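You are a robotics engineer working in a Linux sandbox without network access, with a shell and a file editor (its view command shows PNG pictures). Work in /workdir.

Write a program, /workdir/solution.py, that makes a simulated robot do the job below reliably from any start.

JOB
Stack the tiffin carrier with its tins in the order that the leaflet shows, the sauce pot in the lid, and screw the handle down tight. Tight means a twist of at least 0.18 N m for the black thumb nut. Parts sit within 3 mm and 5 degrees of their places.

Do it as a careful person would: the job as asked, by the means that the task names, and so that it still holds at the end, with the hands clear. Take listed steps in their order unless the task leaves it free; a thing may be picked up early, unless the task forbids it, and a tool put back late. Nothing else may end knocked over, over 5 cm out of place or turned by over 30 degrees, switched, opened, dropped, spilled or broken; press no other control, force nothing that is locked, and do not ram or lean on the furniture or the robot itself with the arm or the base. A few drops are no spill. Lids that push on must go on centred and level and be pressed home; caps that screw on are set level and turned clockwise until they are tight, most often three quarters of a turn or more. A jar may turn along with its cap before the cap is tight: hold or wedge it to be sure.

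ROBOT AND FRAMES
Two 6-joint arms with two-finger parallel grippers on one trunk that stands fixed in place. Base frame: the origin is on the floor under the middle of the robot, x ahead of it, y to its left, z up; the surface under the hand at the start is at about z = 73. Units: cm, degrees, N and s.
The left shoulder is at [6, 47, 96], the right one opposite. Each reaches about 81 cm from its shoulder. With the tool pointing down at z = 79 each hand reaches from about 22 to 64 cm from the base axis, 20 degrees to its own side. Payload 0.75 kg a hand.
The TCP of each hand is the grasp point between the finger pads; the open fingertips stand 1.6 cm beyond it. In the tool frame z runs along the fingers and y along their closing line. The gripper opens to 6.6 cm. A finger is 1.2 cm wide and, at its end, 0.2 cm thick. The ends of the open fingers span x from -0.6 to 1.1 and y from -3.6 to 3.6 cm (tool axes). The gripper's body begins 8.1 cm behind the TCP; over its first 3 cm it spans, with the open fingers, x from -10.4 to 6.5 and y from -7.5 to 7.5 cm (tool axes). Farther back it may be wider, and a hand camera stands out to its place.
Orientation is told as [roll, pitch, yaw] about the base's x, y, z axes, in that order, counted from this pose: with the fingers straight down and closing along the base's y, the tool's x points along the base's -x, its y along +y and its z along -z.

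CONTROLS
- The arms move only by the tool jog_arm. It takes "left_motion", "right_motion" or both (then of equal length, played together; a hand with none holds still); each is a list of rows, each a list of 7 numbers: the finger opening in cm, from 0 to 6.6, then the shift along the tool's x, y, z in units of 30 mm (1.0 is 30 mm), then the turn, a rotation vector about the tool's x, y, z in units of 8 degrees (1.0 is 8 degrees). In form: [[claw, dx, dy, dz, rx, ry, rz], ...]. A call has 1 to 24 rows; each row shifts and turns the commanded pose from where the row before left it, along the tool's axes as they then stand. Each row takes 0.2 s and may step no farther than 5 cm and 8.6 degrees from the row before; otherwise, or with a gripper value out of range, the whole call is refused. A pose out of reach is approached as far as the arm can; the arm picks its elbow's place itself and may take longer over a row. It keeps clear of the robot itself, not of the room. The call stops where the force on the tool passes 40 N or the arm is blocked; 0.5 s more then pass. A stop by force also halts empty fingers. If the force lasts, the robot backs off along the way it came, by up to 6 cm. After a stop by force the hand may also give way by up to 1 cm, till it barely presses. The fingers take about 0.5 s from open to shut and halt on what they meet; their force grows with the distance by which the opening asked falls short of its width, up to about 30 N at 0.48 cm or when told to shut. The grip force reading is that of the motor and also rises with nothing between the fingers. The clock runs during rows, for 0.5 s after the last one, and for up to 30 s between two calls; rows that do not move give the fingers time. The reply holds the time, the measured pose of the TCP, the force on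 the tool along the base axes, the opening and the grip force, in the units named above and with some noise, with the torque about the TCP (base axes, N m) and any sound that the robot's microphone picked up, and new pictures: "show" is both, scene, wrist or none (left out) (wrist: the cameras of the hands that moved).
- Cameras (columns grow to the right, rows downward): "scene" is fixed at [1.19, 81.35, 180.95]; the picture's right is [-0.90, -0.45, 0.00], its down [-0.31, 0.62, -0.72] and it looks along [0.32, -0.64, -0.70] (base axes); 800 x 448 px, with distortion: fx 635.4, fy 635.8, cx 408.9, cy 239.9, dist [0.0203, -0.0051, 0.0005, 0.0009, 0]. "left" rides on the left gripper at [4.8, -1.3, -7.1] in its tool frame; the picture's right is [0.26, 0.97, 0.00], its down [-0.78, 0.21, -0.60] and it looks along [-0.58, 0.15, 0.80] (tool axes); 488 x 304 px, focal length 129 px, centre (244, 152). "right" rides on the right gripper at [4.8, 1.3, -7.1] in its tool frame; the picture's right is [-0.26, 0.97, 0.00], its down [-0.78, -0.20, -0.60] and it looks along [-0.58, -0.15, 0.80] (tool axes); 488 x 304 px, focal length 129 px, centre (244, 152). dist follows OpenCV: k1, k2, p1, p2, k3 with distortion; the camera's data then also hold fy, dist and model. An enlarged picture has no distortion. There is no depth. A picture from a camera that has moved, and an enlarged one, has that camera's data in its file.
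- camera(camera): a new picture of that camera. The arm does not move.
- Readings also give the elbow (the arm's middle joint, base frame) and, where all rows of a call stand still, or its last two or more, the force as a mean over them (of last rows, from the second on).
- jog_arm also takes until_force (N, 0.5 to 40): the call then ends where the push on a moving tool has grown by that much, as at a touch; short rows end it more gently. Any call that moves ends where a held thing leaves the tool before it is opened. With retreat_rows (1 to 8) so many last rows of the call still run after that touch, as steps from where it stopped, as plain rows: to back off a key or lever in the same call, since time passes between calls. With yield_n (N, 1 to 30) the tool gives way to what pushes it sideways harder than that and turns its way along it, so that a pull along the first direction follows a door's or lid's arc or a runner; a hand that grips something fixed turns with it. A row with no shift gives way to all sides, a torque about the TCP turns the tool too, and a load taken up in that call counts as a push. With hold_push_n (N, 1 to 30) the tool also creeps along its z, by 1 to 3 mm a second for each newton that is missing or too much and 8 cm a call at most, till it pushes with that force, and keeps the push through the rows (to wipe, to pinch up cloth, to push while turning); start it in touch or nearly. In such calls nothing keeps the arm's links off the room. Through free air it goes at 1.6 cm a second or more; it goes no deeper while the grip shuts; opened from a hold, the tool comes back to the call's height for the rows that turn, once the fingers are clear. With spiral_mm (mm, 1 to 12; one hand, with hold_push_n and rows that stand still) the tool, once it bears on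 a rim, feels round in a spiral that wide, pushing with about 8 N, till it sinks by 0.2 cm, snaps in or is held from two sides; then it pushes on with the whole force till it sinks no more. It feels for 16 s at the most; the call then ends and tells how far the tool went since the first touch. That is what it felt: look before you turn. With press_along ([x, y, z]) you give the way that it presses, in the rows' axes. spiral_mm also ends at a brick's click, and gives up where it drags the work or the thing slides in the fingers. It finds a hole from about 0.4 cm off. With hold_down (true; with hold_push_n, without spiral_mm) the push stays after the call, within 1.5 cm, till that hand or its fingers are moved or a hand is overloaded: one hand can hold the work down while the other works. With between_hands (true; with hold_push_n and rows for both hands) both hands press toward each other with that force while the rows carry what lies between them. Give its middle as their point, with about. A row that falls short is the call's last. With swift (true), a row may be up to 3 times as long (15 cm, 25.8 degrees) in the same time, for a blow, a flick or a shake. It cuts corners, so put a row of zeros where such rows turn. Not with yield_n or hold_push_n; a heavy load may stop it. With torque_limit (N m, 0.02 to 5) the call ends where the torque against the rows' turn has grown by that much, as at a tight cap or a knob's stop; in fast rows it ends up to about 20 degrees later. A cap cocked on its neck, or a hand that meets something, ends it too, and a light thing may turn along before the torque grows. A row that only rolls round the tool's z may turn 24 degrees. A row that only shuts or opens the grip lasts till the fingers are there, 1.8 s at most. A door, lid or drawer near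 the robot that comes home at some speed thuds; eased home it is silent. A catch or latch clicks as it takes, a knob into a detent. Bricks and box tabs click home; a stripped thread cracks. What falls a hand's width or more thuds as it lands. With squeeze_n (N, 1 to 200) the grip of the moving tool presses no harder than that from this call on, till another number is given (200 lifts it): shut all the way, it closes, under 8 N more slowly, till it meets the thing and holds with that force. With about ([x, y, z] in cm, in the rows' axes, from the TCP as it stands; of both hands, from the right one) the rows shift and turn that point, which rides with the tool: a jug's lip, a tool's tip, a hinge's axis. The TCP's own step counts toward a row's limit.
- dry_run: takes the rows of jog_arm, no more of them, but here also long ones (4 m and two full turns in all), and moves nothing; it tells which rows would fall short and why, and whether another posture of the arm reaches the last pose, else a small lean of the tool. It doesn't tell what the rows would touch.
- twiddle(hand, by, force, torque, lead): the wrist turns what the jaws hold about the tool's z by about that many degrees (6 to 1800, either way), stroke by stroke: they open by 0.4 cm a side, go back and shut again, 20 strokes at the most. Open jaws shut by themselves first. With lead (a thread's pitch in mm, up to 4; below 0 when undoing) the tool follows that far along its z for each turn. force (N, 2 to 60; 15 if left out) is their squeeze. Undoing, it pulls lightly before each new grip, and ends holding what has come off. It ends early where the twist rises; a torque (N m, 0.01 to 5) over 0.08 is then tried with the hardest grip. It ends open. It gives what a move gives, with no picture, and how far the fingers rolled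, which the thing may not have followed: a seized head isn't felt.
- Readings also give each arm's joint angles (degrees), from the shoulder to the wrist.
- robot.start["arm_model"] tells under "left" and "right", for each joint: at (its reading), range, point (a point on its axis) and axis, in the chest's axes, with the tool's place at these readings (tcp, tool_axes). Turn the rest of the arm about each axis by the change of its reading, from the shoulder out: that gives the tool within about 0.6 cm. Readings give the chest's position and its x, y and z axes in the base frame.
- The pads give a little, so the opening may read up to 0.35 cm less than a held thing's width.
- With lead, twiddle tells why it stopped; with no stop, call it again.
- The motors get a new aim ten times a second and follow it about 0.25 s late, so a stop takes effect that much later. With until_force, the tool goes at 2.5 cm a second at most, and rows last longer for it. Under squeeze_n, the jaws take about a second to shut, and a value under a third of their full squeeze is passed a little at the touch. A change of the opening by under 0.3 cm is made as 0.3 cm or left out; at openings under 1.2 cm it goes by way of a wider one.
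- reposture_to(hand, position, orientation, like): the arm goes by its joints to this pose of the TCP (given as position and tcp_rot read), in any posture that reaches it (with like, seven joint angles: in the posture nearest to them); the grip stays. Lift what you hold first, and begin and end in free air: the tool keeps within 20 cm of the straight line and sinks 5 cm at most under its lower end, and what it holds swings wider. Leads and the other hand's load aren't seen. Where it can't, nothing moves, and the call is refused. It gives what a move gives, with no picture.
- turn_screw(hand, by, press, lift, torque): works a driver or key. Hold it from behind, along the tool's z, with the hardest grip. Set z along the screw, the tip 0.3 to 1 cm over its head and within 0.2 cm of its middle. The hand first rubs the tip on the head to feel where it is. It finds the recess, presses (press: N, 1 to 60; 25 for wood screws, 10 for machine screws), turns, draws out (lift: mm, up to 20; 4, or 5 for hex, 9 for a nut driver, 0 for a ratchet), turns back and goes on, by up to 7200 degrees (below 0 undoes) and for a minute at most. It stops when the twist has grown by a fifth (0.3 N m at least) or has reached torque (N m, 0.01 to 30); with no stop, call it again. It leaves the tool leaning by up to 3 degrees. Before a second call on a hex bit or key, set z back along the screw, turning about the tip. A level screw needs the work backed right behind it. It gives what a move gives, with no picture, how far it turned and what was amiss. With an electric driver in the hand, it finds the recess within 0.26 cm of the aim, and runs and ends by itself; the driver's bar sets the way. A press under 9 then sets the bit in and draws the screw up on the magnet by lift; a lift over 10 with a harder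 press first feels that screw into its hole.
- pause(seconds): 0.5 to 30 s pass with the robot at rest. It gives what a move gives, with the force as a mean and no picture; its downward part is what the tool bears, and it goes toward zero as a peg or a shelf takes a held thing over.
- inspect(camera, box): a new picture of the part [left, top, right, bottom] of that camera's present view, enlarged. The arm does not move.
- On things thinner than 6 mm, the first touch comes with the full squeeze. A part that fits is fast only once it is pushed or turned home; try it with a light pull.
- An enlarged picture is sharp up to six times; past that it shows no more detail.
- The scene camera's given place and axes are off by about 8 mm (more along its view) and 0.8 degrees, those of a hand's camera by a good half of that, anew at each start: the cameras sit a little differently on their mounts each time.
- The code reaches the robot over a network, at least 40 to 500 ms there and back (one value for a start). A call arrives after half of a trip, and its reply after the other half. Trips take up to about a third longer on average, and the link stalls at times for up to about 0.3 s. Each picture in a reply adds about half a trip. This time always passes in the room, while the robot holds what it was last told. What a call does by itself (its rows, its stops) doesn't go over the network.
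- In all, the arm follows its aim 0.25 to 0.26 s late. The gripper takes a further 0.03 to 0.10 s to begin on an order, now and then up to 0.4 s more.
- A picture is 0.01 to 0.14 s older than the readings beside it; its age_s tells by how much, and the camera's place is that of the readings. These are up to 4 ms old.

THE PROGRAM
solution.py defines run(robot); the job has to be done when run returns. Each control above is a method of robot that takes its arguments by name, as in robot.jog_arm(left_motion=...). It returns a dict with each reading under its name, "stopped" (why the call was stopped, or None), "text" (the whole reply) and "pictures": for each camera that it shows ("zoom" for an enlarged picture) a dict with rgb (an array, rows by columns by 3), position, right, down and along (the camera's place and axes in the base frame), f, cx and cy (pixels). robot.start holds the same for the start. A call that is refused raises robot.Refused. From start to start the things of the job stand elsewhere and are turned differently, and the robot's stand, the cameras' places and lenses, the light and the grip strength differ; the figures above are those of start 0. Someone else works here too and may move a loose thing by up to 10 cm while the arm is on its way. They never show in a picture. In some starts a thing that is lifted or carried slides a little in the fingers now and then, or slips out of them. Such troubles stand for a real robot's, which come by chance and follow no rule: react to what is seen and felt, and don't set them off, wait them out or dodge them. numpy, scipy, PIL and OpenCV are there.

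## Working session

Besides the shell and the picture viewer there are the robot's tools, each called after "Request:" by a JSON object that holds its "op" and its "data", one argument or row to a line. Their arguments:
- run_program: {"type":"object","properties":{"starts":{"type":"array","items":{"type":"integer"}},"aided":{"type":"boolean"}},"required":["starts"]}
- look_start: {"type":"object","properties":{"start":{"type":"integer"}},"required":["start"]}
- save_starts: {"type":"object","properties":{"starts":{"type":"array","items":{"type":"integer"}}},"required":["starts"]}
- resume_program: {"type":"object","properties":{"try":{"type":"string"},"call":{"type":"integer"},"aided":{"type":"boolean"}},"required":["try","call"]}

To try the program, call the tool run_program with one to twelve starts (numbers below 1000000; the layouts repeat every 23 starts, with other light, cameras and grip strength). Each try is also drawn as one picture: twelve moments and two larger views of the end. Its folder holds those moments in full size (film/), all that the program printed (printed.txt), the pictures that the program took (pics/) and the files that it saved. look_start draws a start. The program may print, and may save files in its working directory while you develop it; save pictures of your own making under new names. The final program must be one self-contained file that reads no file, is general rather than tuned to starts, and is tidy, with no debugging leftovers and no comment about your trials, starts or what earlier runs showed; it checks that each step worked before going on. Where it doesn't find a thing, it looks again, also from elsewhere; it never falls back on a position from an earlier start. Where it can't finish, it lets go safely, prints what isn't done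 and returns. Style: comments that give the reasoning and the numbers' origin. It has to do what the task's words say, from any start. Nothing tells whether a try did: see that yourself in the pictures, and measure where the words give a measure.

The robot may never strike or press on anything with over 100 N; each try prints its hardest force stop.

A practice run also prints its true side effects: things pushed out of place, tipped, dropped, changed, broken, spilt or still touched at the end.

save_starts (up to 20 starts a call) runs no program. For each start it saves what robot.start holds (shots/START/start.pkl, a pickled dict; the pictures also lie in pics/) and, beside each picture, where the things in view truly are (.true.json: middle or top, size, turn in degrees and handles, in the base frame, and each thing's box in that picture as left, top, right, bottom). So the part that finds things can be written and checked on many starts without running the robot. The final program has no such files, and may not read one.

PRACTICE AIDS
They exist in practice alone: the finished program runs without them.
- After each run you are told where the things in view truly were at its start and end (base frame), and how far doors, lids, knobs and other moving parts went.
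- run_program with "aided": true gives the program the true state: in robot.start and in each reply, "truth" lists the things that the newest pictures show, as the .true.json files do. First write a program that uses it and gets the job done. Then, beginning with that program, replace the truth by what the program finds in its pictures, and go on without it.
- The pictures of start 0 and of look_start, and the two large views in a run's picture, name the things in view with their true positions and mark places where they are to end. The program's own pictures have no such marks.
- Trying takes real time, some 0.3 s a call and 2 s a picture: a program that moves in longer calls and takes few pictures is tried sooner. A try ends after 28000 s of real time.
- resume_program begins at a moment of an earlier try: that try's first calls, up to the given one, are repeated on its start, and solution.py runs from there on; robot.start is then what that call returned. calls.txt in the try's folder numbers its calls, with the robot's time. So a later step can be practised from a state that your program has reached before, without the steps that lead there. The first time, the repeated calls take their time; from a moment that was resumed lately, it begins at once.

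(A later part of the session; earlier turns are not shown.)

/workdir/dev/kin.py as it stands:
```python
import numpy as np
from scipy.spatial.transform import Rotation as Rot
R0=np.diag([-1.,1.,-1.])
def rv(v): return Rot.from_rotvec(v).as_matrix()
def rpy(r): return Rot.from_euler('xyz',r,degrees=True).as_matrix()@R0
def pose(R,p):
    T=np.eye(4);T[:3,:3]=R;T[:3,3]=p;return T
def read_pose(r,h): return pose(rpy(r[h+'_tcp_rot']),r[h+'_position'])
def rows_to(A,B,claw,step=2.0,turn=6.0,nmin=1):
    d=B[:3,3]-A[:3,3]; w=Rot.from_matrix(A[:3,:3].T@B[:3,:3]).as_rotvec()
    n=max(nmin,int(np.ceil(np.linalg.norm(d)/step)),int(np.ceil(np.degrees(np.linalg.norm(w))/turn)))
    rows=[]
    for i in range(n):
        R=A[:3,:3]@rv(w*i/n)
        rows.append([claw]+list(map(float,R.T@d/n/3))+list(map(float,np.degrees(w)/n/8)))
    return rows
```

```bash
cd /workdir; cut -c1-170 runs/004_start4/printed.txt | head -125; python3 -c "
from PIL import Image
import glob
f=sorted(glob.glob('runs/004_start4/pics/*right.png'))[1:]
im=Image.new('RGB',(488*3,304*2))
for i in range(6): im.paste(Image.open(f[i]),((i%3)*488,(i//3)*304))
im.save('pics/a.png')"
```

```text
/workdir/runs/004_start4 True
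start 0.0 [37.19, -46.79, 107.49] [-0.2, 0.8, -0.1] [0.4, 0.0, 1.2] [0.02, 0.0, 0.02] [0.5, -8.4, 0.0, 96.6, -0.1, 92.6, 0.5] 6.59 0.1 None
zero 0.8 [37.2, -46.79, 107.49] [-0.2, 0.8, 0.0] [-0.4, -0.2, -0.5] [0.02, 0.01, 0.0] [0.5, -8.4, 0.0, 96.6, -0.1, 92.6, 0.5] 6.59 0.1 None
zero 1.7 [37.2, -46.79, 107.49] [-0.2, 0.8, 0.0] [-0.6, 1.1, -0.3] [0.0, 0.04, -0.01] [0.5, -8.4, 0.0, 96.6, -0.1, 92.6, 0.5] 6.59 0.1 None
zero 2.5 [37.2, -46.79, 107.49] [-0.2, 0.8, -0.1] [-0.4, -0.2, 0.1] [0.04, 0.02, 0.01] [0.5, -8.4, 0.0, 96.6, -0.1, 92.6, 0.5] 6.59 0.2 None
time: 2.5
left_position: [28.77, 0.33, 103.5]
left_tcp_rot: [1.0, 0.4, -0.3]
left_ft_force: [-3.7, 7.9, -2.7]
left_mean force: [-3.95, 8.5, -3.65]
left_ft_torque: [-0.18, -0.03, -0.01]
left_finger_gap: 6.59
left_grip_force: 0.1
left_joint angles: [64.0, 38.4, 0.0, 36.8, 0.0, 105.9, 63.7]
left_elbow: [16.21, 26.1, 115.79]
right_position: [37.2, -46.79, 107.49]
right_tcp_rot: [-0.2, 0.8, -0.1]
right_ft_force: [-0.4, -0.2, 0.1]
right_mean force: [-0.11, 0.02, -0.23]
right_ft_torque: [0.04, 0.02, 0.01]
right_finger_gap: 6.59
right_grip_force: 0.2
right_joint angles: [0.5, -8.4, 0.0, 96.6, -0.1, 92.6, 0.5]
right_elbow: [7.49, -47.0, 126.5]
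right joints allow a turn about the tool's z of: [170.0, -170.0]
chest position: [0.0, 0.02, 96.01]
chest axes: [[1.0, 0.0, 0.0], [0.0, 1.0, 0.0], [0.0, 0.0, 1.0]]
go 5.8 [44.73, -25.29, 97.97] [-0.7, 0.6, 0.1] [-5.3, -2.4, -2.3] [-0.05, 0.13, 0.01] [29.4, 18.3, 0.0, 80.6, -0.3, 82.0, 29.4] 6.59 0.1 None
time: 5.8
left_position: [28.78, 0.32, 103.52]
left_tcp_rot: [0.9, 0.4, -0.3]
left_ft_force: [-4.0, 7.5, -2.9]
left_ft_torque: [-0.1, -0.05, -0.01]
left_finger_gap: 6.59
left_grip_force: 0.0
left_joint angles: [64.0, 38.5, 0.0, 36.7, 0.0, 105.9, 63.7]
left_elbow: [16.19, 26.0, 115.8]
right_position: [44.73, -25.29, 97.97]
right_tcp_rot: [-0.7, 0.6, 0.1]
right_ft_force: [-5.3, -2.4, -2.3]
right_ft_torque: [-0.05, 0.13, 0.01]
right_finger_gap: 6.59
right_grip_force: 0.1
right_joint angles: [29.4, 18.3, 0.0, 80.6, -0.3, 82.0, 29.4]
right_elbow: [19.1, -39.6, 122.6]
right joints allow a turn about the tool's z of: [140.0, -200.0]
chest position: [0.0, 0.02, 96.01]
chest axes: [[1.0, 0.0, 0.0], [0.0, 1.0, 0.0], [0.0, 0.0, 1.0]]
zero 6.7 [44.84, -25.24, 98.03] [-0.7, 0.5, 0.0] [-6.0, -4.3, -1.3] [-0.03, 0.05, -0.03] [29.4, 18.4, 0.0, 80.4, -0.3, 82.0, 29.4] 6.59 0.0 None
zero 7.5 [44.86, -25.23, 98.04] [-0.6, 0.4, 0.0] [-6.0, -3.2, -1.9] [-0.02, 0.02, -0.01] [29.4, 18.4, 0.0, 80.3, -0.3, 82.0, 29.4] 6.59 0.1 None
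zero 8.4 [44.87, -25.22, 98.05] [-0.6, 0.4, 0.0] [-5.5, -3.4, -0.1] [-0.04, 0.04, 0.0] [29.4, 18.4, 0.0, 80.3, -0.3, 82.0, 29.4] 6.59 0.1 None
pause 11.0 [44.91, -25.18, 98.07] [-0.6, 0.4, 0.0] [-4.1, -3.0, -1.1] [-0.03, 0.07, 0.0] [29.4, 18.5, 0.0, 80.2, -0.3, 82.0, 29.4] 6.59 0.0 None
ax1 +1 11.9 [44.93, -25.17, 98.08] [-0.6, 0.3, 0.0] [-2.6, -0.9, 0.4] [-0.03, 0.14, 0.01] [29.4, 18.5, 0.0, 80.2, -0.3, 81.9, 29.4] 6.59 0.0 None
ax1 +1 12.7 [44.95, -25.15, 98.07] [-0.5, 0.2, 0.0] [0.3, -0.3, 0.9] [-0.07, 0.13, -0.01] [29.4, 18.5, 0.0, 80.2, -0.3, 81.9, 29.5] 6.59 0.0 None
ax1 +1 13.6 [44.96, -25.17, 98.05] [-0.5, 0.2, -0.1] [2.6, 1.4, 1.8] [-0.08, 0.14, 0.03] [29.4, 18.5, 0.0, 80.2, -0.3, 81.8, 29.5] 6.59 0.1 None
ax1 +1 14.4 [44.91, -25.11, 97.99] [-0.5, 0.2, -0.1] [4.4, 1.8, 2.3] [-0.08, 0.11, 0.0] [29.5, 18.5, 0.0, 80.3, -0.3, 81.7, 29.6] 6.59 0.1 None
ax1 +1 15.3 [44.75, -25.07, 97.83] [-0.7, 0.5, 0.0] [3.7, 2.6, 2.4] [-0.09, 0.14, 0.02] [29.7, 18.5, 0.0, 80.6, -0.3, 81.6, 29.7] 6.59 0.0 None
ax1 +1 16.1 [44.58, -25.05, 97.66] [-0.8, 0.7, -0.1] [5.5, 3.5, 2.5] [-0.05, 0.13, 0.04] [29.8, 18.5, 0.0, 81.0, -0.3, 81.6, 29.8] 6.59 0.1 None
ax1 +1 17.0 [44.51, -25.1, 97.43] [-0.9, 0.8, -0.1] [6.3, 4.3, 1.4] [-0.07, 0.1, -0.01] [29.8, 18.5, 0.0, 81.4, -0.3, 81.3, 29.8] 6.59 0.0 None
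ax1 +1 17.9 [44.43, -25.07, 97.42] [-0.9, 0.9, -0.1] [6.8, 4.0, 0.4] [-0.09, 0.11, -0.01] [29.9, 18.5, 0.0, 81.5, -0.3, 81.3, 29.9] 6.59 0.1 None
ax1 +1 18.7 [44.37, -25.1, 97.24] [-1.0, 1.0, -0.1] [7.6, 3.4, -0.2] [-0.05, 0.13, -0.02] [29.9, 18.4, 0.0, 81.9, -0.3, 81.1, 30.0] 6.59 0.0 None
ax1 +1 19.6 [44.22, -25.11, 97.25] [-0.9, 0.8, -0.1] [7.9, 4.6, 1.7] [-0.04, 0.12, 0.04] [30.0, 18.0, 0.0, 82.4, -0.3, 80.7, 30.1] 6.59 0.0 None
ax1 -1 20.4 [44.21, -25.11, 97.25] [-0.9, 0.8, -0.1] [3.8, 1.7, -0.8] [0.0, -0.02, 0.04] [30.0, 18.0, 0.0, 82.5, -0.3, 80.6, 30.1] 6.59 0.1 None
ax1 -1 21.3 [44.21, -25.11, 97.27] [-0.9, 0.7, -0.1] [4.3, 0.9, -1.4] [0.03, 0.02, -0.01] [30.0, 18.0, 0.0, 82.5, -0.3, 80.6, 30.1] 6.59 0.0 None
ax1 -1 22.1 [44.21, -25.11, 97.28] [-0.8, 0.7, -0.1] [1.0, 0.7, -1.4] [-0.02, 0.04, -0.01] [30.0, 18.0, 0.0, 82.5, -0.3, 80.6, 30.1] 6.59 0.0 None
ax1 -1 23.0 [44.28, -25.06, 97.38] [-0.8, 0.6, -0.1] [-3.8, -2.1, -2.2] [0.11, -0.1, 0.02] [30.0, 18.0, 0.0, 82.3, -0.3, 80.6, 30.1] 6.59 0.1 None
ax1 -1 23.8 [44.39, -25.01, 97.59] [-0.7, 0.4, -0.1] [-4.0, -3.2, -2.8] [0.09, -0.13, 0.04] [30.0, 18.0, 0.0, 81.9, -0.3, 80.9, 30.1] 6.59 0.0 None
ax1 -1 24.7 [44.4, -25.01, 97.61] [-0.7, 0.4, -0.1] [-4.1, -2.5, -2.9] [0.04, -0.06, -0.02] [30.0, 18.0, 0.0, 81.9, -0.3, 80.9, 30.0] 6.59 0.1 None
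ax1 -1 25.6 [44.5, -24.98, 97.75] [-0.5, 0.2, 0.0] [-5.4, -3.3, -2.0] [0.08, -0.07, 0.03] [29.9, 18.0, 0.0, 81.6, -0.3, 80.9, 30.0] 6.59 0.1 None
ax1 -1 26.4 [44.57, -24.91, 97.95] [-0.4, 0.0, 0.0] [-5.3, -2.8, -2.7] [0.08, -0.1, -0.02] [29.9, 18.0, 0.0, 81.2, -0.4, 81.1, 30.0] 6.59 0.1 None
ax1 -1 27.3 [44.61, -24.95, 97.96] [-0.4, 0.0, 0.0] [-4.7, -2.2, -0.9] [0.06, -0.05, -0.02] [29.9, 18.0, 0.0, 81.1, -0.4, 81.1, 29.9] 6.59 0.0 None
ax1 -1 28.1 [44.76, -24.95, 97.92] [-0.4, 0.0, 0.0] [-6.0, -2.4, -2.0] [0.08, -0.13, 0.01] [29.8, 18.3, 0.0, 80.8, -0.4, 81.2, 29.8] 6.59 0.0 None
ax2 +1 29.0 [44.78, -24.95, 97.93] [-0.4, 0.0, 0.0] [-6.7, -3.6, -2.8] [0.07, -0.11, 0.0] [29.8, 18.3, 0.0, 80.7, -0.4, 81.2, 29.8] 6.59 0.0 None
ax2 +1 29.8 [44.88, -24.87, 97.91] [-0.4, 0.0, 0.0] [-6.3, -2.7, -2.3] [0.11, -0.1, 0.01] [29.8, 18.5, 0.0, 80.5, -0.4, 81.3, 29.8] 6.59 0.1 None
ax2 +1 30.7 [44.93, -24.84, 97.91] [-0.4, 0.0, -0.1] [-5.8, -3.9, -2.3] [0.09, -0.13, -0.02] [29.8, 18.6, 0.0, 80.3, -0.4, 81.3, 29.9] 6.59 0.1 None
ax2 +1 31.5 [44.92, -24.84, 97.93] [-0.4, 0.0, -0.1] [-6.2, -3.1, -2.5] [0.09, -0.14, 0.03] [29.8, 18.6, 0.0, 80.3, -0.4, 81.3, 29.9] 6.59 0.0 None
ax2 +1 32.5 [44.88, -24.73, 97.96] [-0.4, 0.0, -0.1] [-5.7, -3.3, -1.8] [0.09, -0.13, 0.04] [30.0, 18.6, 0.0, 80.2, -0.4, 81.4, 30.1] 6.59 0.2 None
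ax2 +1 33.4 [44.93, -24.63, 97.91] [-0.4, 0.0, -0.1] [-5.8, -3.6, -2.1] [0.07, -0.1, 0.04] [30.0, 18.8, 0.0, 79.9, -0.4, 81.5, 30.2] 6.59 0.0 None
ax2 +1 34.2 [44.98, -24.52, 97.92] [-0.4, 0.0, -0.1] [-6.3, -3.9, -0.9] [0.07, -0.14, 0.01] [30.1, 19.0, 0.0, 79.7, -0.4, 81.5, 30.3] 6.59 0.1 None
ax2 +1 35.1 [44.93, -24.41, 97.94] [-0.4, 0.0, -0.1] [-5.3, -5.1, -1.6] [0.09, -0.13, 0.03] [30.3, 19.0, 0.0, 79.6, -0.4, 81.6, 30.4] 6.59 0.0 None
ax2 +1 35.9 [44.97, -24.38, 97.92] [-0.4, 0.0, -0.1] [-6.0, -3.1, -1.6] [0.1, -0.13, -0.01] [30.3, 19.1, 0.0, 79.5, -0.4, 81.6, 30.4] 6.59 0.2 None
ax2 +1 36.8 [45.0, -24.23, 97.91] [-0.4, 0.0, -0.1] [-6.0, -4.6, -1.3] [0.06, -0.14, 0.0] [30.4, 19.3, 0.0, 79.2, -0.4, 81.7, 30.5] 6.59 0.1 None
ax2 -1 37.6 [45.01, -24.22, 97.92] [-0.4, 0.0, -0.1] [-3.6, -2.2, -1.4] [0.02, -0.02, 0.01] [30.4, 19.4, 0.0, 79.1, -0.4, 81.7, 30.5] 6.59 0.1 None
ax2 -1 38.5 [45.01, -24.22, 97.93] [-0.4, 0.0, -0.1] [-3.0, -2.0, -1.5] [0.08, -0.13, -0.04] [30.4, 19.4, 0.0, 79.1, -0.4, 81.7, 30.5] 6.59 0.2 None
ax2 -1 39.4 [45.01, -24.22, 97.93] [-0.4, 0.0, -0.1] [2.4, 1.3, 2.0] [-0.07, 0.11, -0.01] [30.4, 19.4, 0.0, 79.1, -0.4, 81.7, 30.5] 6.59 0.0 None
ax2 -1 40.2 [45.01, -24.24, 97.92] [-0.4, 0.0, 0.0] [1.5, 0.5, 0.7] [-0.05, 0.13, -0.04] [30.4, 19.4, 0.0, 79.1, -0.4, 81.7, 30.4] 6.59 0.0 None
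ax2 -1 41.1 [45.02, -24.25, 97.92] [-0.4, 0.0, 0.0] [0.6, 1.3, 0.9] [-0.01, 0.07, -0.04] [30.4, 19.4, 0.0, 79.1, -0.4, 81.7, 30.4] 6.59 0.0 None
ax2 -1 41.9 [45.02, -24.36, 97.81] [-0.5, 0.1, 0.0] [4.2, 3.1, 1.7] [-0.07, 0.13, 0.04] [30.3, 19.4, 0.0, 79.3, -0.4, 81.6, 30.3] 6.59 0.1 None
ax2 -1 42.8 [45.06, -24.51, 97.78] [-0.5, 0.1, 0.0] [2.6, 1.9, 0.3] [0.01, 0.01, -0.01] [30.1, 19.4, 0.0, 79.4, -0.4, 81.6, 30.1] 6.59 0.0 None
ax2 -1 43.6 [45.08, -24.56, 97.78] [-0.5, 0.1, 0.0] [4.5, 3.0, 1.2] [-0.03, 0.08, -0.03] [30.0, 19.4, 0.0, 79.5, -0.4, 81.6, 30.0] 6.59 0.1 None
ax2 -1 44.5 [45.1, -24.66, 97.73] [-0.6, 0.2, 0.0] [5.6, 3.0, 1.6] [-0.08, 0.11, -0.02] [29.9, 19.3, 0.0, 79.6, -0.4, 81.6, 29.9] 6.59 0.1 None
ax2 -1 45.4 [45.13, -24.76, 97.7] [-0.6, 0.2, 0.0] [4.3, 3.4, 1.8] [-0.04, 0.08, 0.0] [29.8, 19.3, 0.0, 79.6, -0.4, 81.6, 29.8] 6.59 0.1 None
ax3 +1 46.2 [45.13, -24.77, 97.68] [-0.6, 0.2, 0.0] [4.9, 3.0, 0.8] [-0.06, 0.15, 0.02] [29.8, 19.3, 0.0, 79.7, -0.4, 81.5, 29.8] 6.59 0.1 None
ax3 +1 47.1 [45.13, -24.8, 97.61] [-0.6, 0.2, 0.0] [3.9, 2.8, 0.0] [-0.08, 0.14, -0.04] [29.7, 19.3, 0.0, 79.8, -0.4, 81.3, 29.8] 6.59 0.1 None
ax3 +1 47.9 [45.04, -24.84, 97.37] [-0.6, 0.3, 0.0] [6.4, 4.2, 1.8] [-0.06, 0.12, 0.0] [29.7, 19.3, 0.0, 80.3, -0.4, 81.1, 29.8] 6.59 0.0 None
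ax3 +1 48.8 [45.04, -24.84, 97.28] [-0.6, 0.3, 0.0] [4.9, 4.5, 1.5] [-0.06, 0.1, 0.0] [29.7, 19.3, 0.0, 80.4, -0.4, 80.9, 29.7] 6.59 0.0 None
ax3 +1 49.6 [45.04, -24.87, 97.24] [-0.6, 0.3, 0.0] [4.7, 3.1, 1.6] [-0.09, 0.11, -0.02] [29.7, 19.3, 0.0, 80.6, -0.4, 80.7, 29.7] 6.59 0.2 None
ax3 +1 50.5 [45.07, -24.92, 97.23] [-0.6, 0.3, 0.0] [3.2, 1.8, 1.4] [-0.05, 0.11, 0.0] [29.7, 19.3, 0.0, 80.6, -0.4, 80.7, 29.7] 6.59 0.1 None
ax3 +1 51.4 [45.12, -24.9, 97.18] [-0.5, 0.1, 0.0] [4.4, 4.0, 2.1] [-0.08, 0.08, 0.0] [29.6, 19.3, 0.0, 80.7, -0.4, 80.4, 29.7] 6.59 0.1 None
ax3 +1 52.2 [45.07, -24.91, 96.97] [-0.5, 0.2, 0.0] [4.9, 2.5, 2.3] [-0.03, 0.12, 0.01] [29.6, 19.3, 0.0, 81.1, -0.4, 80.1, 29.7] 6.59 0.1 None
ax3 +1 53.1 [45.08, -24.91, 96.95] [-0.5, 0.1, 0.0] [3.0, 1.5, 2.6] [-0.07, 0.09, 0.01] [29.6, 19.3, 0.0, 81.2, -0.4, 80.0, 29.7] 6.59 0.0 None
ax3 +1 53.9 [45.1, -24.89, 96.91] [-0.5, 0.0, 0.0] [4.3, 2.4, 2.3] [-0.08, 0.11, 0.03] [29.6, 19.3, 0.0, 81.3, -0.4, 79.8, 29.7] 6.59 0.2 None
ax3 -1 54.8 [45.09, -24.89, 96.9] [-0.5, 0.0, 0.0] [3.0, 1.6, 0.9] [-0.01, 0.03, -0.01] [29.6, 19.3, 0.0, 81.3, -0.4, 79.8, 29.7] 6.59 0.2 None
ax3 -1 55.6 [45.07, -24.91, 96.9] [-0.5, 0.1, 0.0] [1.0, 1.7, -0.9] [0.07, -0.15, 0.02] [29.6, 19.2, 0.0, 81.3, -0.4, 79.8, 29.7] 6.59 0.0 None
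ax3 -1 56.5 [45.01, -24.95, 96.87] [-0.6, 0.2, 0.0] [-0.7, 0.6, -2.3] [0.1, -0.17, 0.03] [29.6, 19.2, 0.0, 81.3, -0.4, 80.0, 29.7] 6.59 0.0 None
ax3 -1 57.4 [44.95, -24.98, 96.91] [-0.7, 0.4, 0.0] [-1.8, -1.2, -2.5] [0.07, -0.13, -0.02] [29.6, 19.2, 0.0, 81.3, -0.4, 80.2, 29.7] 6.59 0.0 None
ax3 -1 58.2 [44.96, -24.98, 96.93] [-0.7, 0.4, 0.0] [0.1, -0.1, -1.0] [0.02, -0.12, 0.0] [29.6, 19.2, 0.0, 81.3, -0.4, 80.2, 29.7] 6.59 0.1 None
ax3 -1 59.1 [44.91, -25.01, 96.94] [-0.8, 0.5, 0.0] [-1.8, -0.6, -2.5] [0.11, -0.15, 0.01] [29.6, 19.2, 0.0, 81.3, -0.4, 80.4, 29.7] 6.59 0.1 None
ax3 -1 59.9 [44.92, -25.01, 96.96] [-0.7, 0.5, 0.0] [0.0, 0.8, -1.3] [0.04, -0.08, 0.01] [29.6, 19.2, 0.0, 81.2, -0.4, 80.4, 29.7] 6.59 0.2 None
ax3 -1 60.8 [44.86, -25.04, 96.99] [-0.8, 0.7, 0.0] [-0.3, -0.1, -1.6] [0.09, -0.11, 0.02] [29.6, 19.2, 0.0, 81.2, -0.4, 80.6, 29.7] 6.59 0.0 None
ax3 -1 61.6 [44.82, -25.06, 97.04] [-0.9, 0.8, 0.0] [-2.7, -1.5, -3.3] [0.08, -0.11, -0.02] [29.6, 19.2, 0.0, 81.1, -0.4, 80.9, 29.7] 6.59 0.0 None
ax3 -1 62.5 [44.88, -25.04, 97.19] [-0.8, 0.7, 0.0] [-2.9, -1.6, -2.4] [0.04, -0.14, 0.0] [29.6, 19.2, 0.0, 80.8, -0.4, 81.1, 29.7] 6.59 0.0 None
rz +1 63.5 [44.84, -25.04, 97.24] [-0.8, 0.8, -0.2] [-2.7, -1.5, -2.9] [0.01, -0.13, 0.01] [29.6, 19.2, 0.0, 80.7, -0.3, 81.3, 29.8] 6.59 0.0 None
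rz +1 64.4 [44.85, -25.03, 97.29] [-0.8, 0.8, -0.4] [-1.8, -1.8, -2.5] [0.02, -0.07, 0.04] [29.6, 19.2, 0.0, 80.7, -0.3, 81.3, 30.0] 6.59 0.1 None
rz +1 65.2 [44.84, -24.98, 97.32] [-0.7, 0.8, -0.8] [-1.2, -0.5, -2.1] [0.04, -0.14, 0.01] [29.6, 19.1, 0.0, 80.7, -0.1, 81.3, 30.4] 6.59 0.1 None
rz +1 66.1 [44.84, -25.04, 97.39] [-0.9, 0.8, -1.7] [-3.4, -1.4, -2.6] [0.11, -0.13, -0.03] [29.6, 19.1, 0.0, 80.5, -0.3, 81.6, 31.3] 6.59 0.1 None
rz +1 67.0 [44.98, -24.96, 97.43] [-0.6, 0.4, -1.9] [4.3, 2.7, 0.8] [-0.05, 0.11, 0.0] [29.6, 19.1, 0.0, 80.5, -0.3, 81.1, 31.6] 6.59 0.0 None
rz +1 67.8 [45.01, -25.01, 97.44] [-0.8, 0.3, -2.9] [1.0, -0.2, -1.2] [0.12, -0.06, 0.01] [29.6, 19.1, 0.0, 80.5, -0.5, 81.1, 32.6] 6.59 0.1 None
rz +1 68.7 [45.0, -25.0, 97.45] [-0.7, 0.3, -3.1] [2.7, 0.6, -0.2] [-0.07, 0.04, -0.02] [29.6, 19.1, 0.0, 80.5, -0.4, 81.1, 32.8] 6.59 0.0 None
rz +1 69.5 [45.01, -25.0, 97.46] [-0.6, 0.4, -3.3] [3.2, 2.1, 0.6] [-0.08, 0.06, 0.02] [29.6, 19.1, 0.0, 80.5, -0.3, 81.1, 32.9] 6.59 0.1 None
rz -1 70.4 [45.01, -25.0, 97.47] [-0.6, 0.4, -3.4] [5.4, 2.9, -0.1] [-0.1, 0.1, 0.0] [29.6, 19.1, 0.0, 80.5, -0.3, 81.1, 33.0] 6.59 0.1 None
rz -1 71.2 [45.03, -25.04, 97.43] [-0.8, 0.3, -3.2] [2.8, 1.6, -1.3] [0.07, 0.02, -0.03] [29.6, 19.1, 0.0, 80.5, -0.5, 81.1, 32.8] 6.59 0.0 None
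rz -1 72.1 [44.9, -24.98, 97.46] [-0.6, 0.6, -2.6] [-1.0, -0.3, -1.5] [0.06, -0.12, 0.04] [29.6, 19.1, 0.0, 80.5, -0.2, 81.4, 32.2] 6.59 0.2 None
rz -1 73.0 [44.92, -25.03, 97.48] [-0.8, 0.6, -2.2] [-2.3, -1.0, -1.0] [0.13, -0.1, -0.01] [29.6, 19.0, 0.0, 80.5, -0.3, 81.4, 31.8] 6.59 0.1 None
rz -1 73.8 [44.91, -25.01, 97.5] [-0.7, 0.6, -1.7] [-0.9, -0.2, -1.3] [-0.05, -0.01, 0.01] [29.6, 19.0, 0.0, 80.5, -0.2, 81.4, 31.2] 6.59 0.1 None
```

View /workdir/pics/a.png

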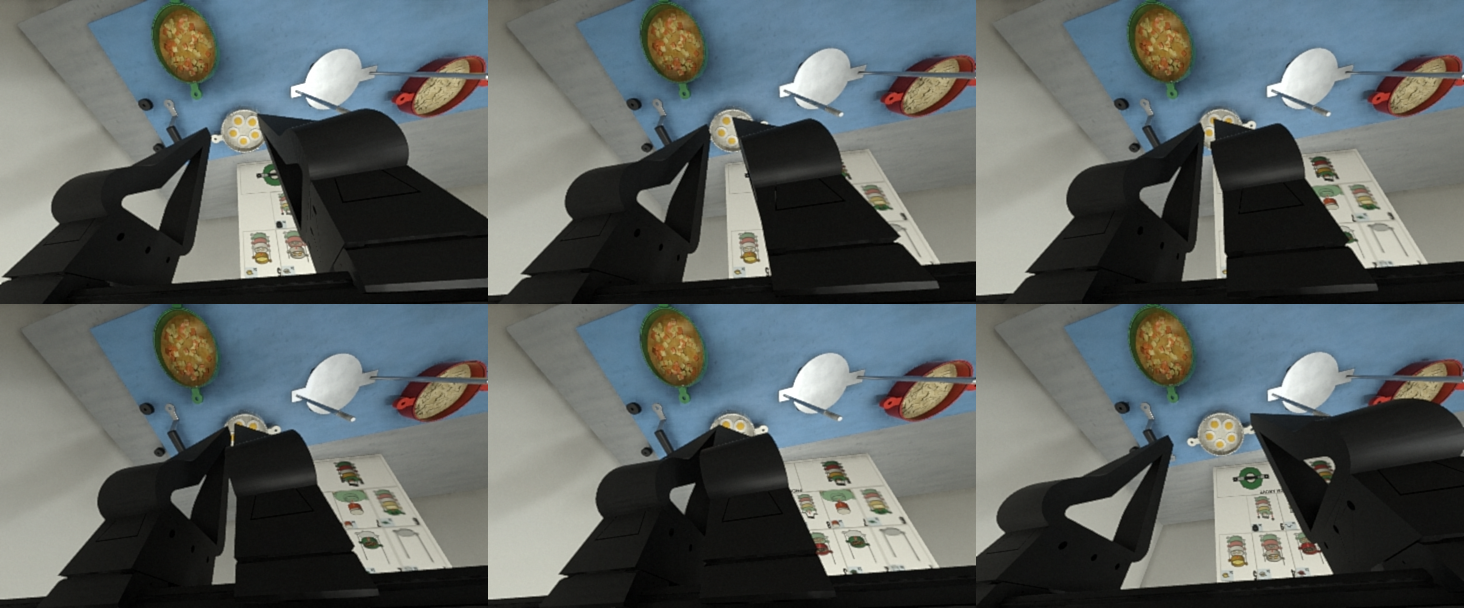

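```bash
cd /workdir; cat >> dev/kin.py <<'E'
def Rx(a):
    c,s=np.cos(np.radians(a)),np.sin(np.radians(a));return np.array([[1,0,0],[0,c,-s],[0,s,c]])
def Ry(a):
    c,s=np.cos(np.radians(a)),np.sin(np.radians(a));return np.array([[c,0,s],[0,1,0],[-s,0,c]])
def Rz(a):
    c,s=np.cos(np.radians(a)),np.sin(np.radians(a));return np.array([[c,-s,0],[s,c,0],[0,0,1]])
SH={'left':np.array([6,47,96.]),'right':np.array([6,-47,96.])}
SG={'left':np.array([-1,1,1,-1,1,-1.]),'right':np.ones(6)}
RT=Ry(-90)@R0
def fk(h,q,full=False):
    q=np.array(q,float)*SG[h]
    R1=Rz(q[0]);R2=R1@Ry(q[1]); e=SH[h]+R2@[6,0,30.]
    R3=R2@Ry(q[2]-90); w=e+R3@[30.,0,0]
    R4=R3@Rx(q[3]);R5=R4@Ry(q[4]);R6=R5@Rx(q[5])
    T=pose(R6@RT,w+R6@[20.,0,0])
    if full: return T,[SH[h],SH[h],e,w,w,w],[R1[:,2],R2[:,1],R3[:,1],R4[:,0],R5[:,1],R6[:,0]]
    return T
def ik(h,T):
    R6=T[:3,:3]@RT.T; w=T[:3,3]-20*R6[:,0]-SH[h]
    r=np.hypot(w[0],w[1]); d=np.hypot(r,w[2]); a=np.hypot(6,30)
    if d>a+30: return None
    q1=np.degrees(np.arctan2(w[1],w[0]))
    el=np.degrees(np.arctan2(w[2],r)+np.arccos((a*a+d*d-900)/(2*a*d)))
    q2=90-el-np.degrees(np.arctan2(6,30))
    q3=np.degrees(np.pi-np.arccos((a*a+900-d*d)/(60*a))+np.arctan2(6,30))
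    M=(Rz(q1)@Ry(q2+q3-90)).T@R6
    q5=np.degrees(np.arccos(np.clip(M[0,0],-1,1))); q4=np.degrees(np.arctan2(M[1,0],-M[2,0])); q6=np.degrees(np.arctan2(M[0,1],M[0,2]))
    return np.array([q1,q2,q3,q4,q5,q6])*SG[h]
def q_of(r,h):
    q=r[h+'_joint angles'];return np.array(q[:2]+q[3:])
def look_pose(h,cam,at,up=(0,0,1)):
    "tool pose that puts the hand camera at cam looking at 'at' with the picture's down toward up"
    a=np.array(at,float)-cam;a/=np.linalg.norm(a); d=np.array(up,float);d=d-a*(d@a);d/=np.linalg.norm(d)
    C=pose(np.c_[np.cross(d,a),d,a],cam)
    return C@np.linalg.inv(MOUNT[h])
def _m(s):
    R=np.array([[-0.26*s,0.97,0],[-0.78,-0.205*s,-0.6],[-0.58,-0.155*s,0.8]]).T
    u,_,v=np.linalg.svd(R);return pose(u@v,[4.8,1.3*s,-7.1])
MOUNT={'left':_m(-1),'right':_m(1)}
def cam_pose(p): 
    R=np.c_[p['right'],p['down'],p['along']];u,_,v=np.linalg.svd(R);return pose(u@v,p['position'])
def proj(p,X):
    c=(np.atleast_2d(X)-p['position'])@np.c_[p['right'],p['down'],p['along']]
    return np.c_[p['cx']+p['f']*c[:,0]/c[:,2],p['cy']+p['f']*c[:,1]/c[:,2]]
class Bot:
    def __init__(s,robot):
        s.rb=robot;s.r=robot.start;s.cmd={h:read_pose(s.r,h) for h in SH};s.claw={h:6.6 for h in SH};s.pic=dict(robot.start['pictures'])
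    def show(s,tag,h):
        r=s.r;print(tag,r['time'],r[h+'_position'],r[h+'_tcp_rot'],'F',r[h+'_ft_force'],r[h+'_ft_torque'],q_of(r,h),r[h+'_finger_gap'],r[h+'_grip_force'],r['stopped'])
    def jog(s,h,rows,**k):
        for i in range(0,len(rows),24):
            s.r=s.rb.jog_arm(**{h+'_motion':rows[i:i+24]},**k)
            s.pic.update(s.r['pictures'])
            if s.r['stopped']: return False
        return True
    def go(s,h,T,step=2.,turn=6.,**k):
        ok=s.jog(h,rows_to(s.cmd[h],T,s.claw[h],step,turn),**k)
        s.cmd[h]=T.copy() if ok else read_pose(s.r,h)
        return ok
    def shift(s,h,d,**k):
        T=s.cmd[h].copy();T[:3,3]+=d;return s.go(h,T,**k)
    def grip(s,h,c,n=3,**k):
        s.claw[h]=c;s.jog(h,[[c,0,0,0,0,0,0]]*n,**k)
    def cam(s,c):
        r=s.rb.camera(camera=c);s.pic.update(r['pictures']);return s.pic[c]
    def zoom(s,c,X,z=6):
        p=s.pic[c]
        if c!='scene':
            C=read_pose(s.r,c)@MOUNT[c];p=dict(p,position=C[:3,3],right=C[:3,0],down=C[:3,1],along=C[:3,2])
        u,v=proj(p,X)[0];H,W=p['rgb'].shape[:2];w,h=W/z/2,H/z/2
        u=np.clip(u,w,W-w);v=np.clip(v,h,H-h)
        return s.rb.inspect(camera=c,box=[float(u-w),float(v-h),float(u+w),float(v+h)])['pictures']['zoom']
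E
cat > dev/mont.py <<'E'
import sys,glob
from PIL import Image,ImageDraw
run=glob.glob('/workdir/runs/%03d_*'%int(sys.argv[1]))[0]
fs=sorted(glob.glob(run+'/pics/*.png'))
sel=[]
for a in sys.argv[3:]:
    if '-' in a: lo,hi=map(int,a.split('-'))
    else: lo=hi=int(a)
    sel+=[f for f in fs if lo<=int(f.split('/')[-1].split('_')[0])<=hi]
nc=int(sys.argv[2]);W,H=(488,304) if nc>2 else (732,456)
im=Image.new('RGB',(W*nc,H*((len(sel)+nc-1)//nc)))
for i,f in enumerate(sel):
    a=Image.open(f).convert('RGB');s=min(W/a.width,H/a.height);a=a.resize((int(a.width*s),int(a.height*s)),Image.LANCZOS)
    ImageDraw.Draw(a).text((3,3),f.split('/')[-1][:-4],fill=(255,255,0))
    im.paste(a,((i%nc)*W,(i//nc)*H))
im.save('/workdir/pics/a.png')
E
cd dev; python3 -c "
from kin import *
import pickle
np.set_printoptions(precision=3,suppress=True)
M={'left':[],'right':[]}
for s in range(23):
    d=pickle.load(open(f'../shots/{s}/start.pkl','rb'))
    for h in SH:
        q=np.array(d['arm_model'][h]['at'])[[0,1,3,4,5,6]]
        T=fk(h,q);Tr=pose(np.array(d['arm_model'][h]['tool_axes']).T,np.array(d['arm_model'][h]['tcp'])+[0,0,96])
        if s<3: print(h,T[:3,3]-Tr[:3,3],np.degrees(Rot.from_matrix(T[:3,:3].T@Tr[:3,:3]).as_rotvec()),ik(h,Tr)-q)
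        M[h].append(np.linalg.inv(Tr)@cam_pose(d['pictures'][h]))
for h in SH: print(np.mean(M[h],0).round(4).tolist(),np.std(M[h],0).max())
"
cd ..; cat dev/kin.py > solution.py; cat >> solution.py <<'E'
def run(robot):
    np.set_printoptions(precision=2,suppress=True)
    b=Bot(robot);h='right'
    T={t['name']:t for t in robot.start['truth']}
    g=T['green enamel tin'];c=np.array(g['centre']);az=g['yaw']-90
    u=Rz(az)@[1,0,0]
    # the left hand watches
    b.go('left',look_pose('left',np.array([30,-2,92.]),[35.6,-28,82]));b.show('L','left')
    G=pose(Rz(az-90)@R0,c+5.3*u+[0,0,1.8+5])
    b.claw[h]=3.0
    b.go(h,G);b.show('above',h);b.cam(h);b.cam('left');b.zoom('left',G[:3,3]+[0,0,4],2.5)
    b.shift(h,[0,0,-4],step=1);b.show('low',h)
    b.zoom('left',c+5.3*u+[0,0,2],5);b.cam(h)
    b.shift(h,[0,0,-3],step=.3,until_force=8);b.show('touch',h);print(b.r['text'])
    b.zoom('left',c+5.3*u+[0,0,2],5);b.cam(h)
    b.shift(h,[0,0,0.4],step=.3);b.show('up',h)
    b.grip(h,0);b.show('grip',h)
    b.zoom('left',c+5.3*u+[0,0,2],5);b.cam(h)
    b.shift(h,[0,0,6],step=1);b.show('lift',h)
    b.zoom('left',c+[0,0,6],4);b.cam(h)
    r=robot.pause(seconds=5);b.r=r;b.show('pause',h);print([t for t in b.rb.camera(camera='scene')['truth'] if 'green' in t['name']])
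    b.shift(h,[0,0,-6],step=1);b.grip(h,3);b.shift(h,[0,0,18])
    b.go('left',pose(R0,[30,20,100]))
    # push a rod
    b.grip(h,0)
    b.go(h,pose(Rz(90)@R0,[44,-13.7,98]))
    b.go(h,pose(Rz(90)@R0,[44,-13.7,88]));b.show('by rod',h);b.cam(h)
    for i in range(5):
        ok=b.shift(h,[1,0,0],step=.3,until_force=15);b.show('push',h)
        print([t for t in b.rb.camera(camera='scene')['truth'] if 'frame' in t['name']])
        if not ok:break
    b.cam(h)
    b.shift(h,[-3,0,0],step=.3);b.shift(h,[0,0,10])
E
```

```text
left [ 0.006 -0.031 -0.052] [-0.002 -0.05  -0.048] [ 0.003 -0.113  0.105 -0.043 -0.016  0.051]
right [ 0.035  0.016 -0.027] [-0.004 -0.052  0.044] [ 0.    -0.106  0.076 -0.012 -0.02   0.046]
left [ 0.012 -0.019 -0.069] [ 0.001 -0.049 -0.039] [ 0.014 -0.17   0.199 -0.04  -0.056  0.042]
right [ 0.036  0.018 -0.03 ] [ 0.005 -0.048  0.042] [ 0.013 -0.104  0.069 -0.026 -0.009  0.055]
left [ 0.013 -0.027 -0.052] [ 0.002 -0.047 -0.046] [ 0.01  -0.119  0.115 -0.037 -0.026  0.057]
right [ 0.035  0.015 -0.019] [ 0.004 -0.046  0.044] [ 0.009 -0.1    0.081 -0.019 -0.022  0.054]
[[0.2558, -0.7756, -0.5771, 4.8033], [0.9667, 0.2054, 0.1525, -1.2694], [0.0002, -0.5969, 0.8023, -7.1062], [0.0, 0.0, 0.0, 1.0]] 0.05694305510900569
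[[-0.2563, -0.7755, -0.577, 4.8085], [0.9666, -0.2055, -0.153, 1.2723], [0.0001, -0.597, 0.8023, -7.2039], [0.0, 0.0, 0.0, 1.0]] 0.02845862635019828
```

Request:
{"op": "run_program", "data": {
  "starts": [4],
  "aided": true
}}

```text
start 4: the program ran to its end; ended at 54 s after 41 calls; force stops 0; side effects: none; picture: runs/005_start4/film.png
truly, at the start (base frame, cm): green enamel tin middle [35.6, -33.2, 75.6], turned 169.0 degrees; red enamel tin middle [53.5, 14.2, 75.6], turned -90.0 degrees; white enamel tin middle [53.5, -26.8, 75.6], turned -90.0 degrees; yellow enamel tin middle [32.5, 11.8, 75.6], turned 81.0 degrees; carrier lid middle [50.0, 38.1, 74.5], turned -153.0 degrees; orange sauce pot middle [26.4, 31.9, 74.9], turned 139.0 degrees; carrier handle middle [51.0, -42.8, 76.4], turned 0.0 degrees; black thumb nut middle [42.4, -47.5, 74.8], turned 29.0 degrees; black thumb nut middle [53.8, -52.0, 74.0], turned -15.0 degrees; carrier frame middle [47.5, -6.3, 83.0], turned -90.0 degrees; blue prep board middle [44.5, -6.3, 73.4], turned -90.0 degrees
truly, at the end (base frame, cm): green enamel tin middle [36.1, -33.5, 75.6], turned 173.0 degrees; red enamel tin middle [53.5, 14.2, 75.6], turned -90.0 degrees; white enamel tin middle [53.5, -26.8, 75.6], turned -90.0 degrees; yellow enamel tin middle [32.5, 11.8, 75.6], turned 81.0 degrees; carrier lid middle [50.0, 38.1, 74.5], turned -153.0 degrees; orange sauce pot middle [26.4, 31.9, 74.9], turned 139.0 degrees; carrier handle middle [51.0, -42.8, 76.4], turned 0.0 degrees; black thumb nut middle [42.4, -47.5, 74.8], turned 29.0 degrees; black thumb nut middle [53.8, -52.0, 74.0], turned -15.0 degrees; carrier frame middle [47.8, -7.3, 83.0], turned -73.0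 degrees; blue prep board middle [44.5, -6.3, 73.4], turned -90.0 degrees; tiffin leaflet middle [76.4, -12.0, 86.3], turned -96.0 degrees
 [[1.0, 0.0, 0.0002], [0.0, 1.0, -0.0001], [-0.0002, 0.0001, 1.0]]
stopped in row 7 (right hand): the force on the tool changed by as much as was asked; the commanded pose now lies on the row's line, as far along as the tool got
up 14.1 [37.02, -28.04, 77.37] [-0.1, -0.4, -11.2] F [0.2, 0.1, -2.0] [0.07, -0.08, 0.01] [ 31.6  24.3 117.5  -0.5  38.1  43.2] 3.0 0.0 None
grip 15.6 [36.92, -27.99, 77.38] [-0.3, -0.2, -11.2] F [0.0, 0.2, 1.0] [0.22, -0.15, -0.02] [ 31.8  24.2 117.5  -0.5  38.4  43.3] 0.26 33.2 None
lift 17.9 [36.45, -28.25, 82.68] [-1.0, 0.6, -11.2] F [-0.2, -0.4, -6.0] [0.21, -0.19, -0.02] [ 31.8  16.5 116.5  -0.4  48.2  43.2] 0.26 32.9 None
pause 24.0 [36.7, -28.13, 82.97] [-0.8, 0.3, -11.2] F [0.5, 0.6, -5.5] [0.22, -0.12, 0.02] [ 31.7  16.3 116.1  -0.4  48.4  43.2] 0.26 32.6 None
[{'name': 'green enamel tin', 'centre': [35.5, -33.8, 81.3], 'size': [17.0, 11.0, 3.6], 'yaw': 173.0, 'tilt': 1, 'foot_top_z': [79.3, 83.2]}]
by rod 41.2 [44.26, -13.69, 88.52] [-0.6, -0.2, 90.1] F [1.0, 1.0, 2.0] [-0.13, 0.06, 0.0] [ 41.1  34.5  72.7  -0.3  72.3 -48.9] 0.0 25.7 None
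push 42.9 [44.82, -13.71, 87.97] [-0.1, 0.2, 90.3] F [-6.1, -5.4, 0.4] [0.06, -0.14, -0.01] [ 40.7  36.1  71.   -0.3  73.  -49.6] 0.0 25.9 None
[{'name': 'carrier frame', 'centre': [47.5, -6.3, 83.0], 'size': [17.0, 11.2, 18.5], 'yaw': -90.0, 'tilt': 0, 'foot_top_z': [73.8, 92.3]}]
push 44.6 [45.57, -13.47, 88.03] [-0.1, 0.1, 90.6] F [-7.0, -5.6, -0.4] [0.04, -0.14, 0.0] [ 40.3  37.5  68.4  -0.1  74.2 -50.3] 0.0 25.7 None
[{'name': 'carrier frame', 'centre': [47.5, -6.3, 83.0], 'size': [17.0, 11.2, 18.5], 'yaw': -90.0, 'tilt': 0, 'foot_top_z': [73.8, 92.3]}]
push 46.3 [46.37, -13.34, 88.04] [0.1, 0.0, 90.8] F [-8.5, -4.9, -0.1] [0.11, -0.08, -0.03] [ 39.8  39.1  65.3   0.   75.6 -51.1] 0.0 25.8 None
[{'name': 'carrier frame', 'centre': [47.3, -6.7, 83.0], 'size': [17.0, 11.2, 18.5], 'yaw': -85.0, 'tilt': 0, 'foot_top_z': [73.8, 92.3]}]
push 48.0 [47.59, -13.61, 88.01] [0.1, 0.1, 90.8] F [-8.4, -7.1, 0.8] [0.27, -0.04, 0.07] [ 38.8  41.   62.1   0.   77.2 -52.1] 0.0 25.5 None
[{'name': 'carrier frame', 'centre': [47.5, -7.1, 83.0], 'size': [17.0, 11.2, 18.5], 'yaw': -79.0, 'tilt': 0, 'foot_top_z': [73.8, 92.3]}]
push 49.6 [48.69, -13.61, 87.99] [0.1, 0.0, 90.3] F [-7.4, -5.8, 0.9] [0.22, 0.17, 0.01] [ 38.   43.1  58.3   0.   78.8 -52.3] 0.0 26.2 None
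[{'name': 'carrier frame', 'centre': [47.8, -7.3, 83.0], 'size': [17.0, 11.2, 18.5], 'yaw': -73.0, 'tilt': 0, 'foot_top_z': [73.8, 92.3]}]
```

```bash
cd /workdir; cut -c1-200 runs/005_start4/printed.txt | head -5; python3 dev/mont.py 5 3 1-30
```

```text
L 4.1 [31.6, -9.83, 89.19] [9.4, -31.6, -95.4] F [-2.4, 3.9, 1.3] [0.13, 0.04, -0.06] [ 63.2  38.7  70.1  12.3  39.8 -36.8] 6.59 0.0 None
above 8.0 [36.34, -28.37, 82.37] [-0.6, 0.2, -10.9] F [-3.9, -2.3, 1.0] [-0.08, 0.13, -0.01] [ 31.7  16.3 117.5  -0.4  46.7  42.8] 3.0 0.1 None
low 10.1 [37.02, -28.01, 78.63] [0.0, -0.5, -11.0] F [1.7, 0.0, 2.6] [-0.02, 0.07, 0.01] [ 31.6  22.3 117.5  -0.4  40.   42.9] 3.0 0.0 None
touch 12.6 [37.08, -27.99, 77.32] [0.0, -0.5, -11.3] F [-0.4, -0.8, 6.4] [-0.12, -0.02, -0.06] [ 31.6  24.3 117.5  -0.5  37.8  43.3] 3.03 0.7 stopped in row 7 (right hand): the force on the tool chang
time: 12.6
```

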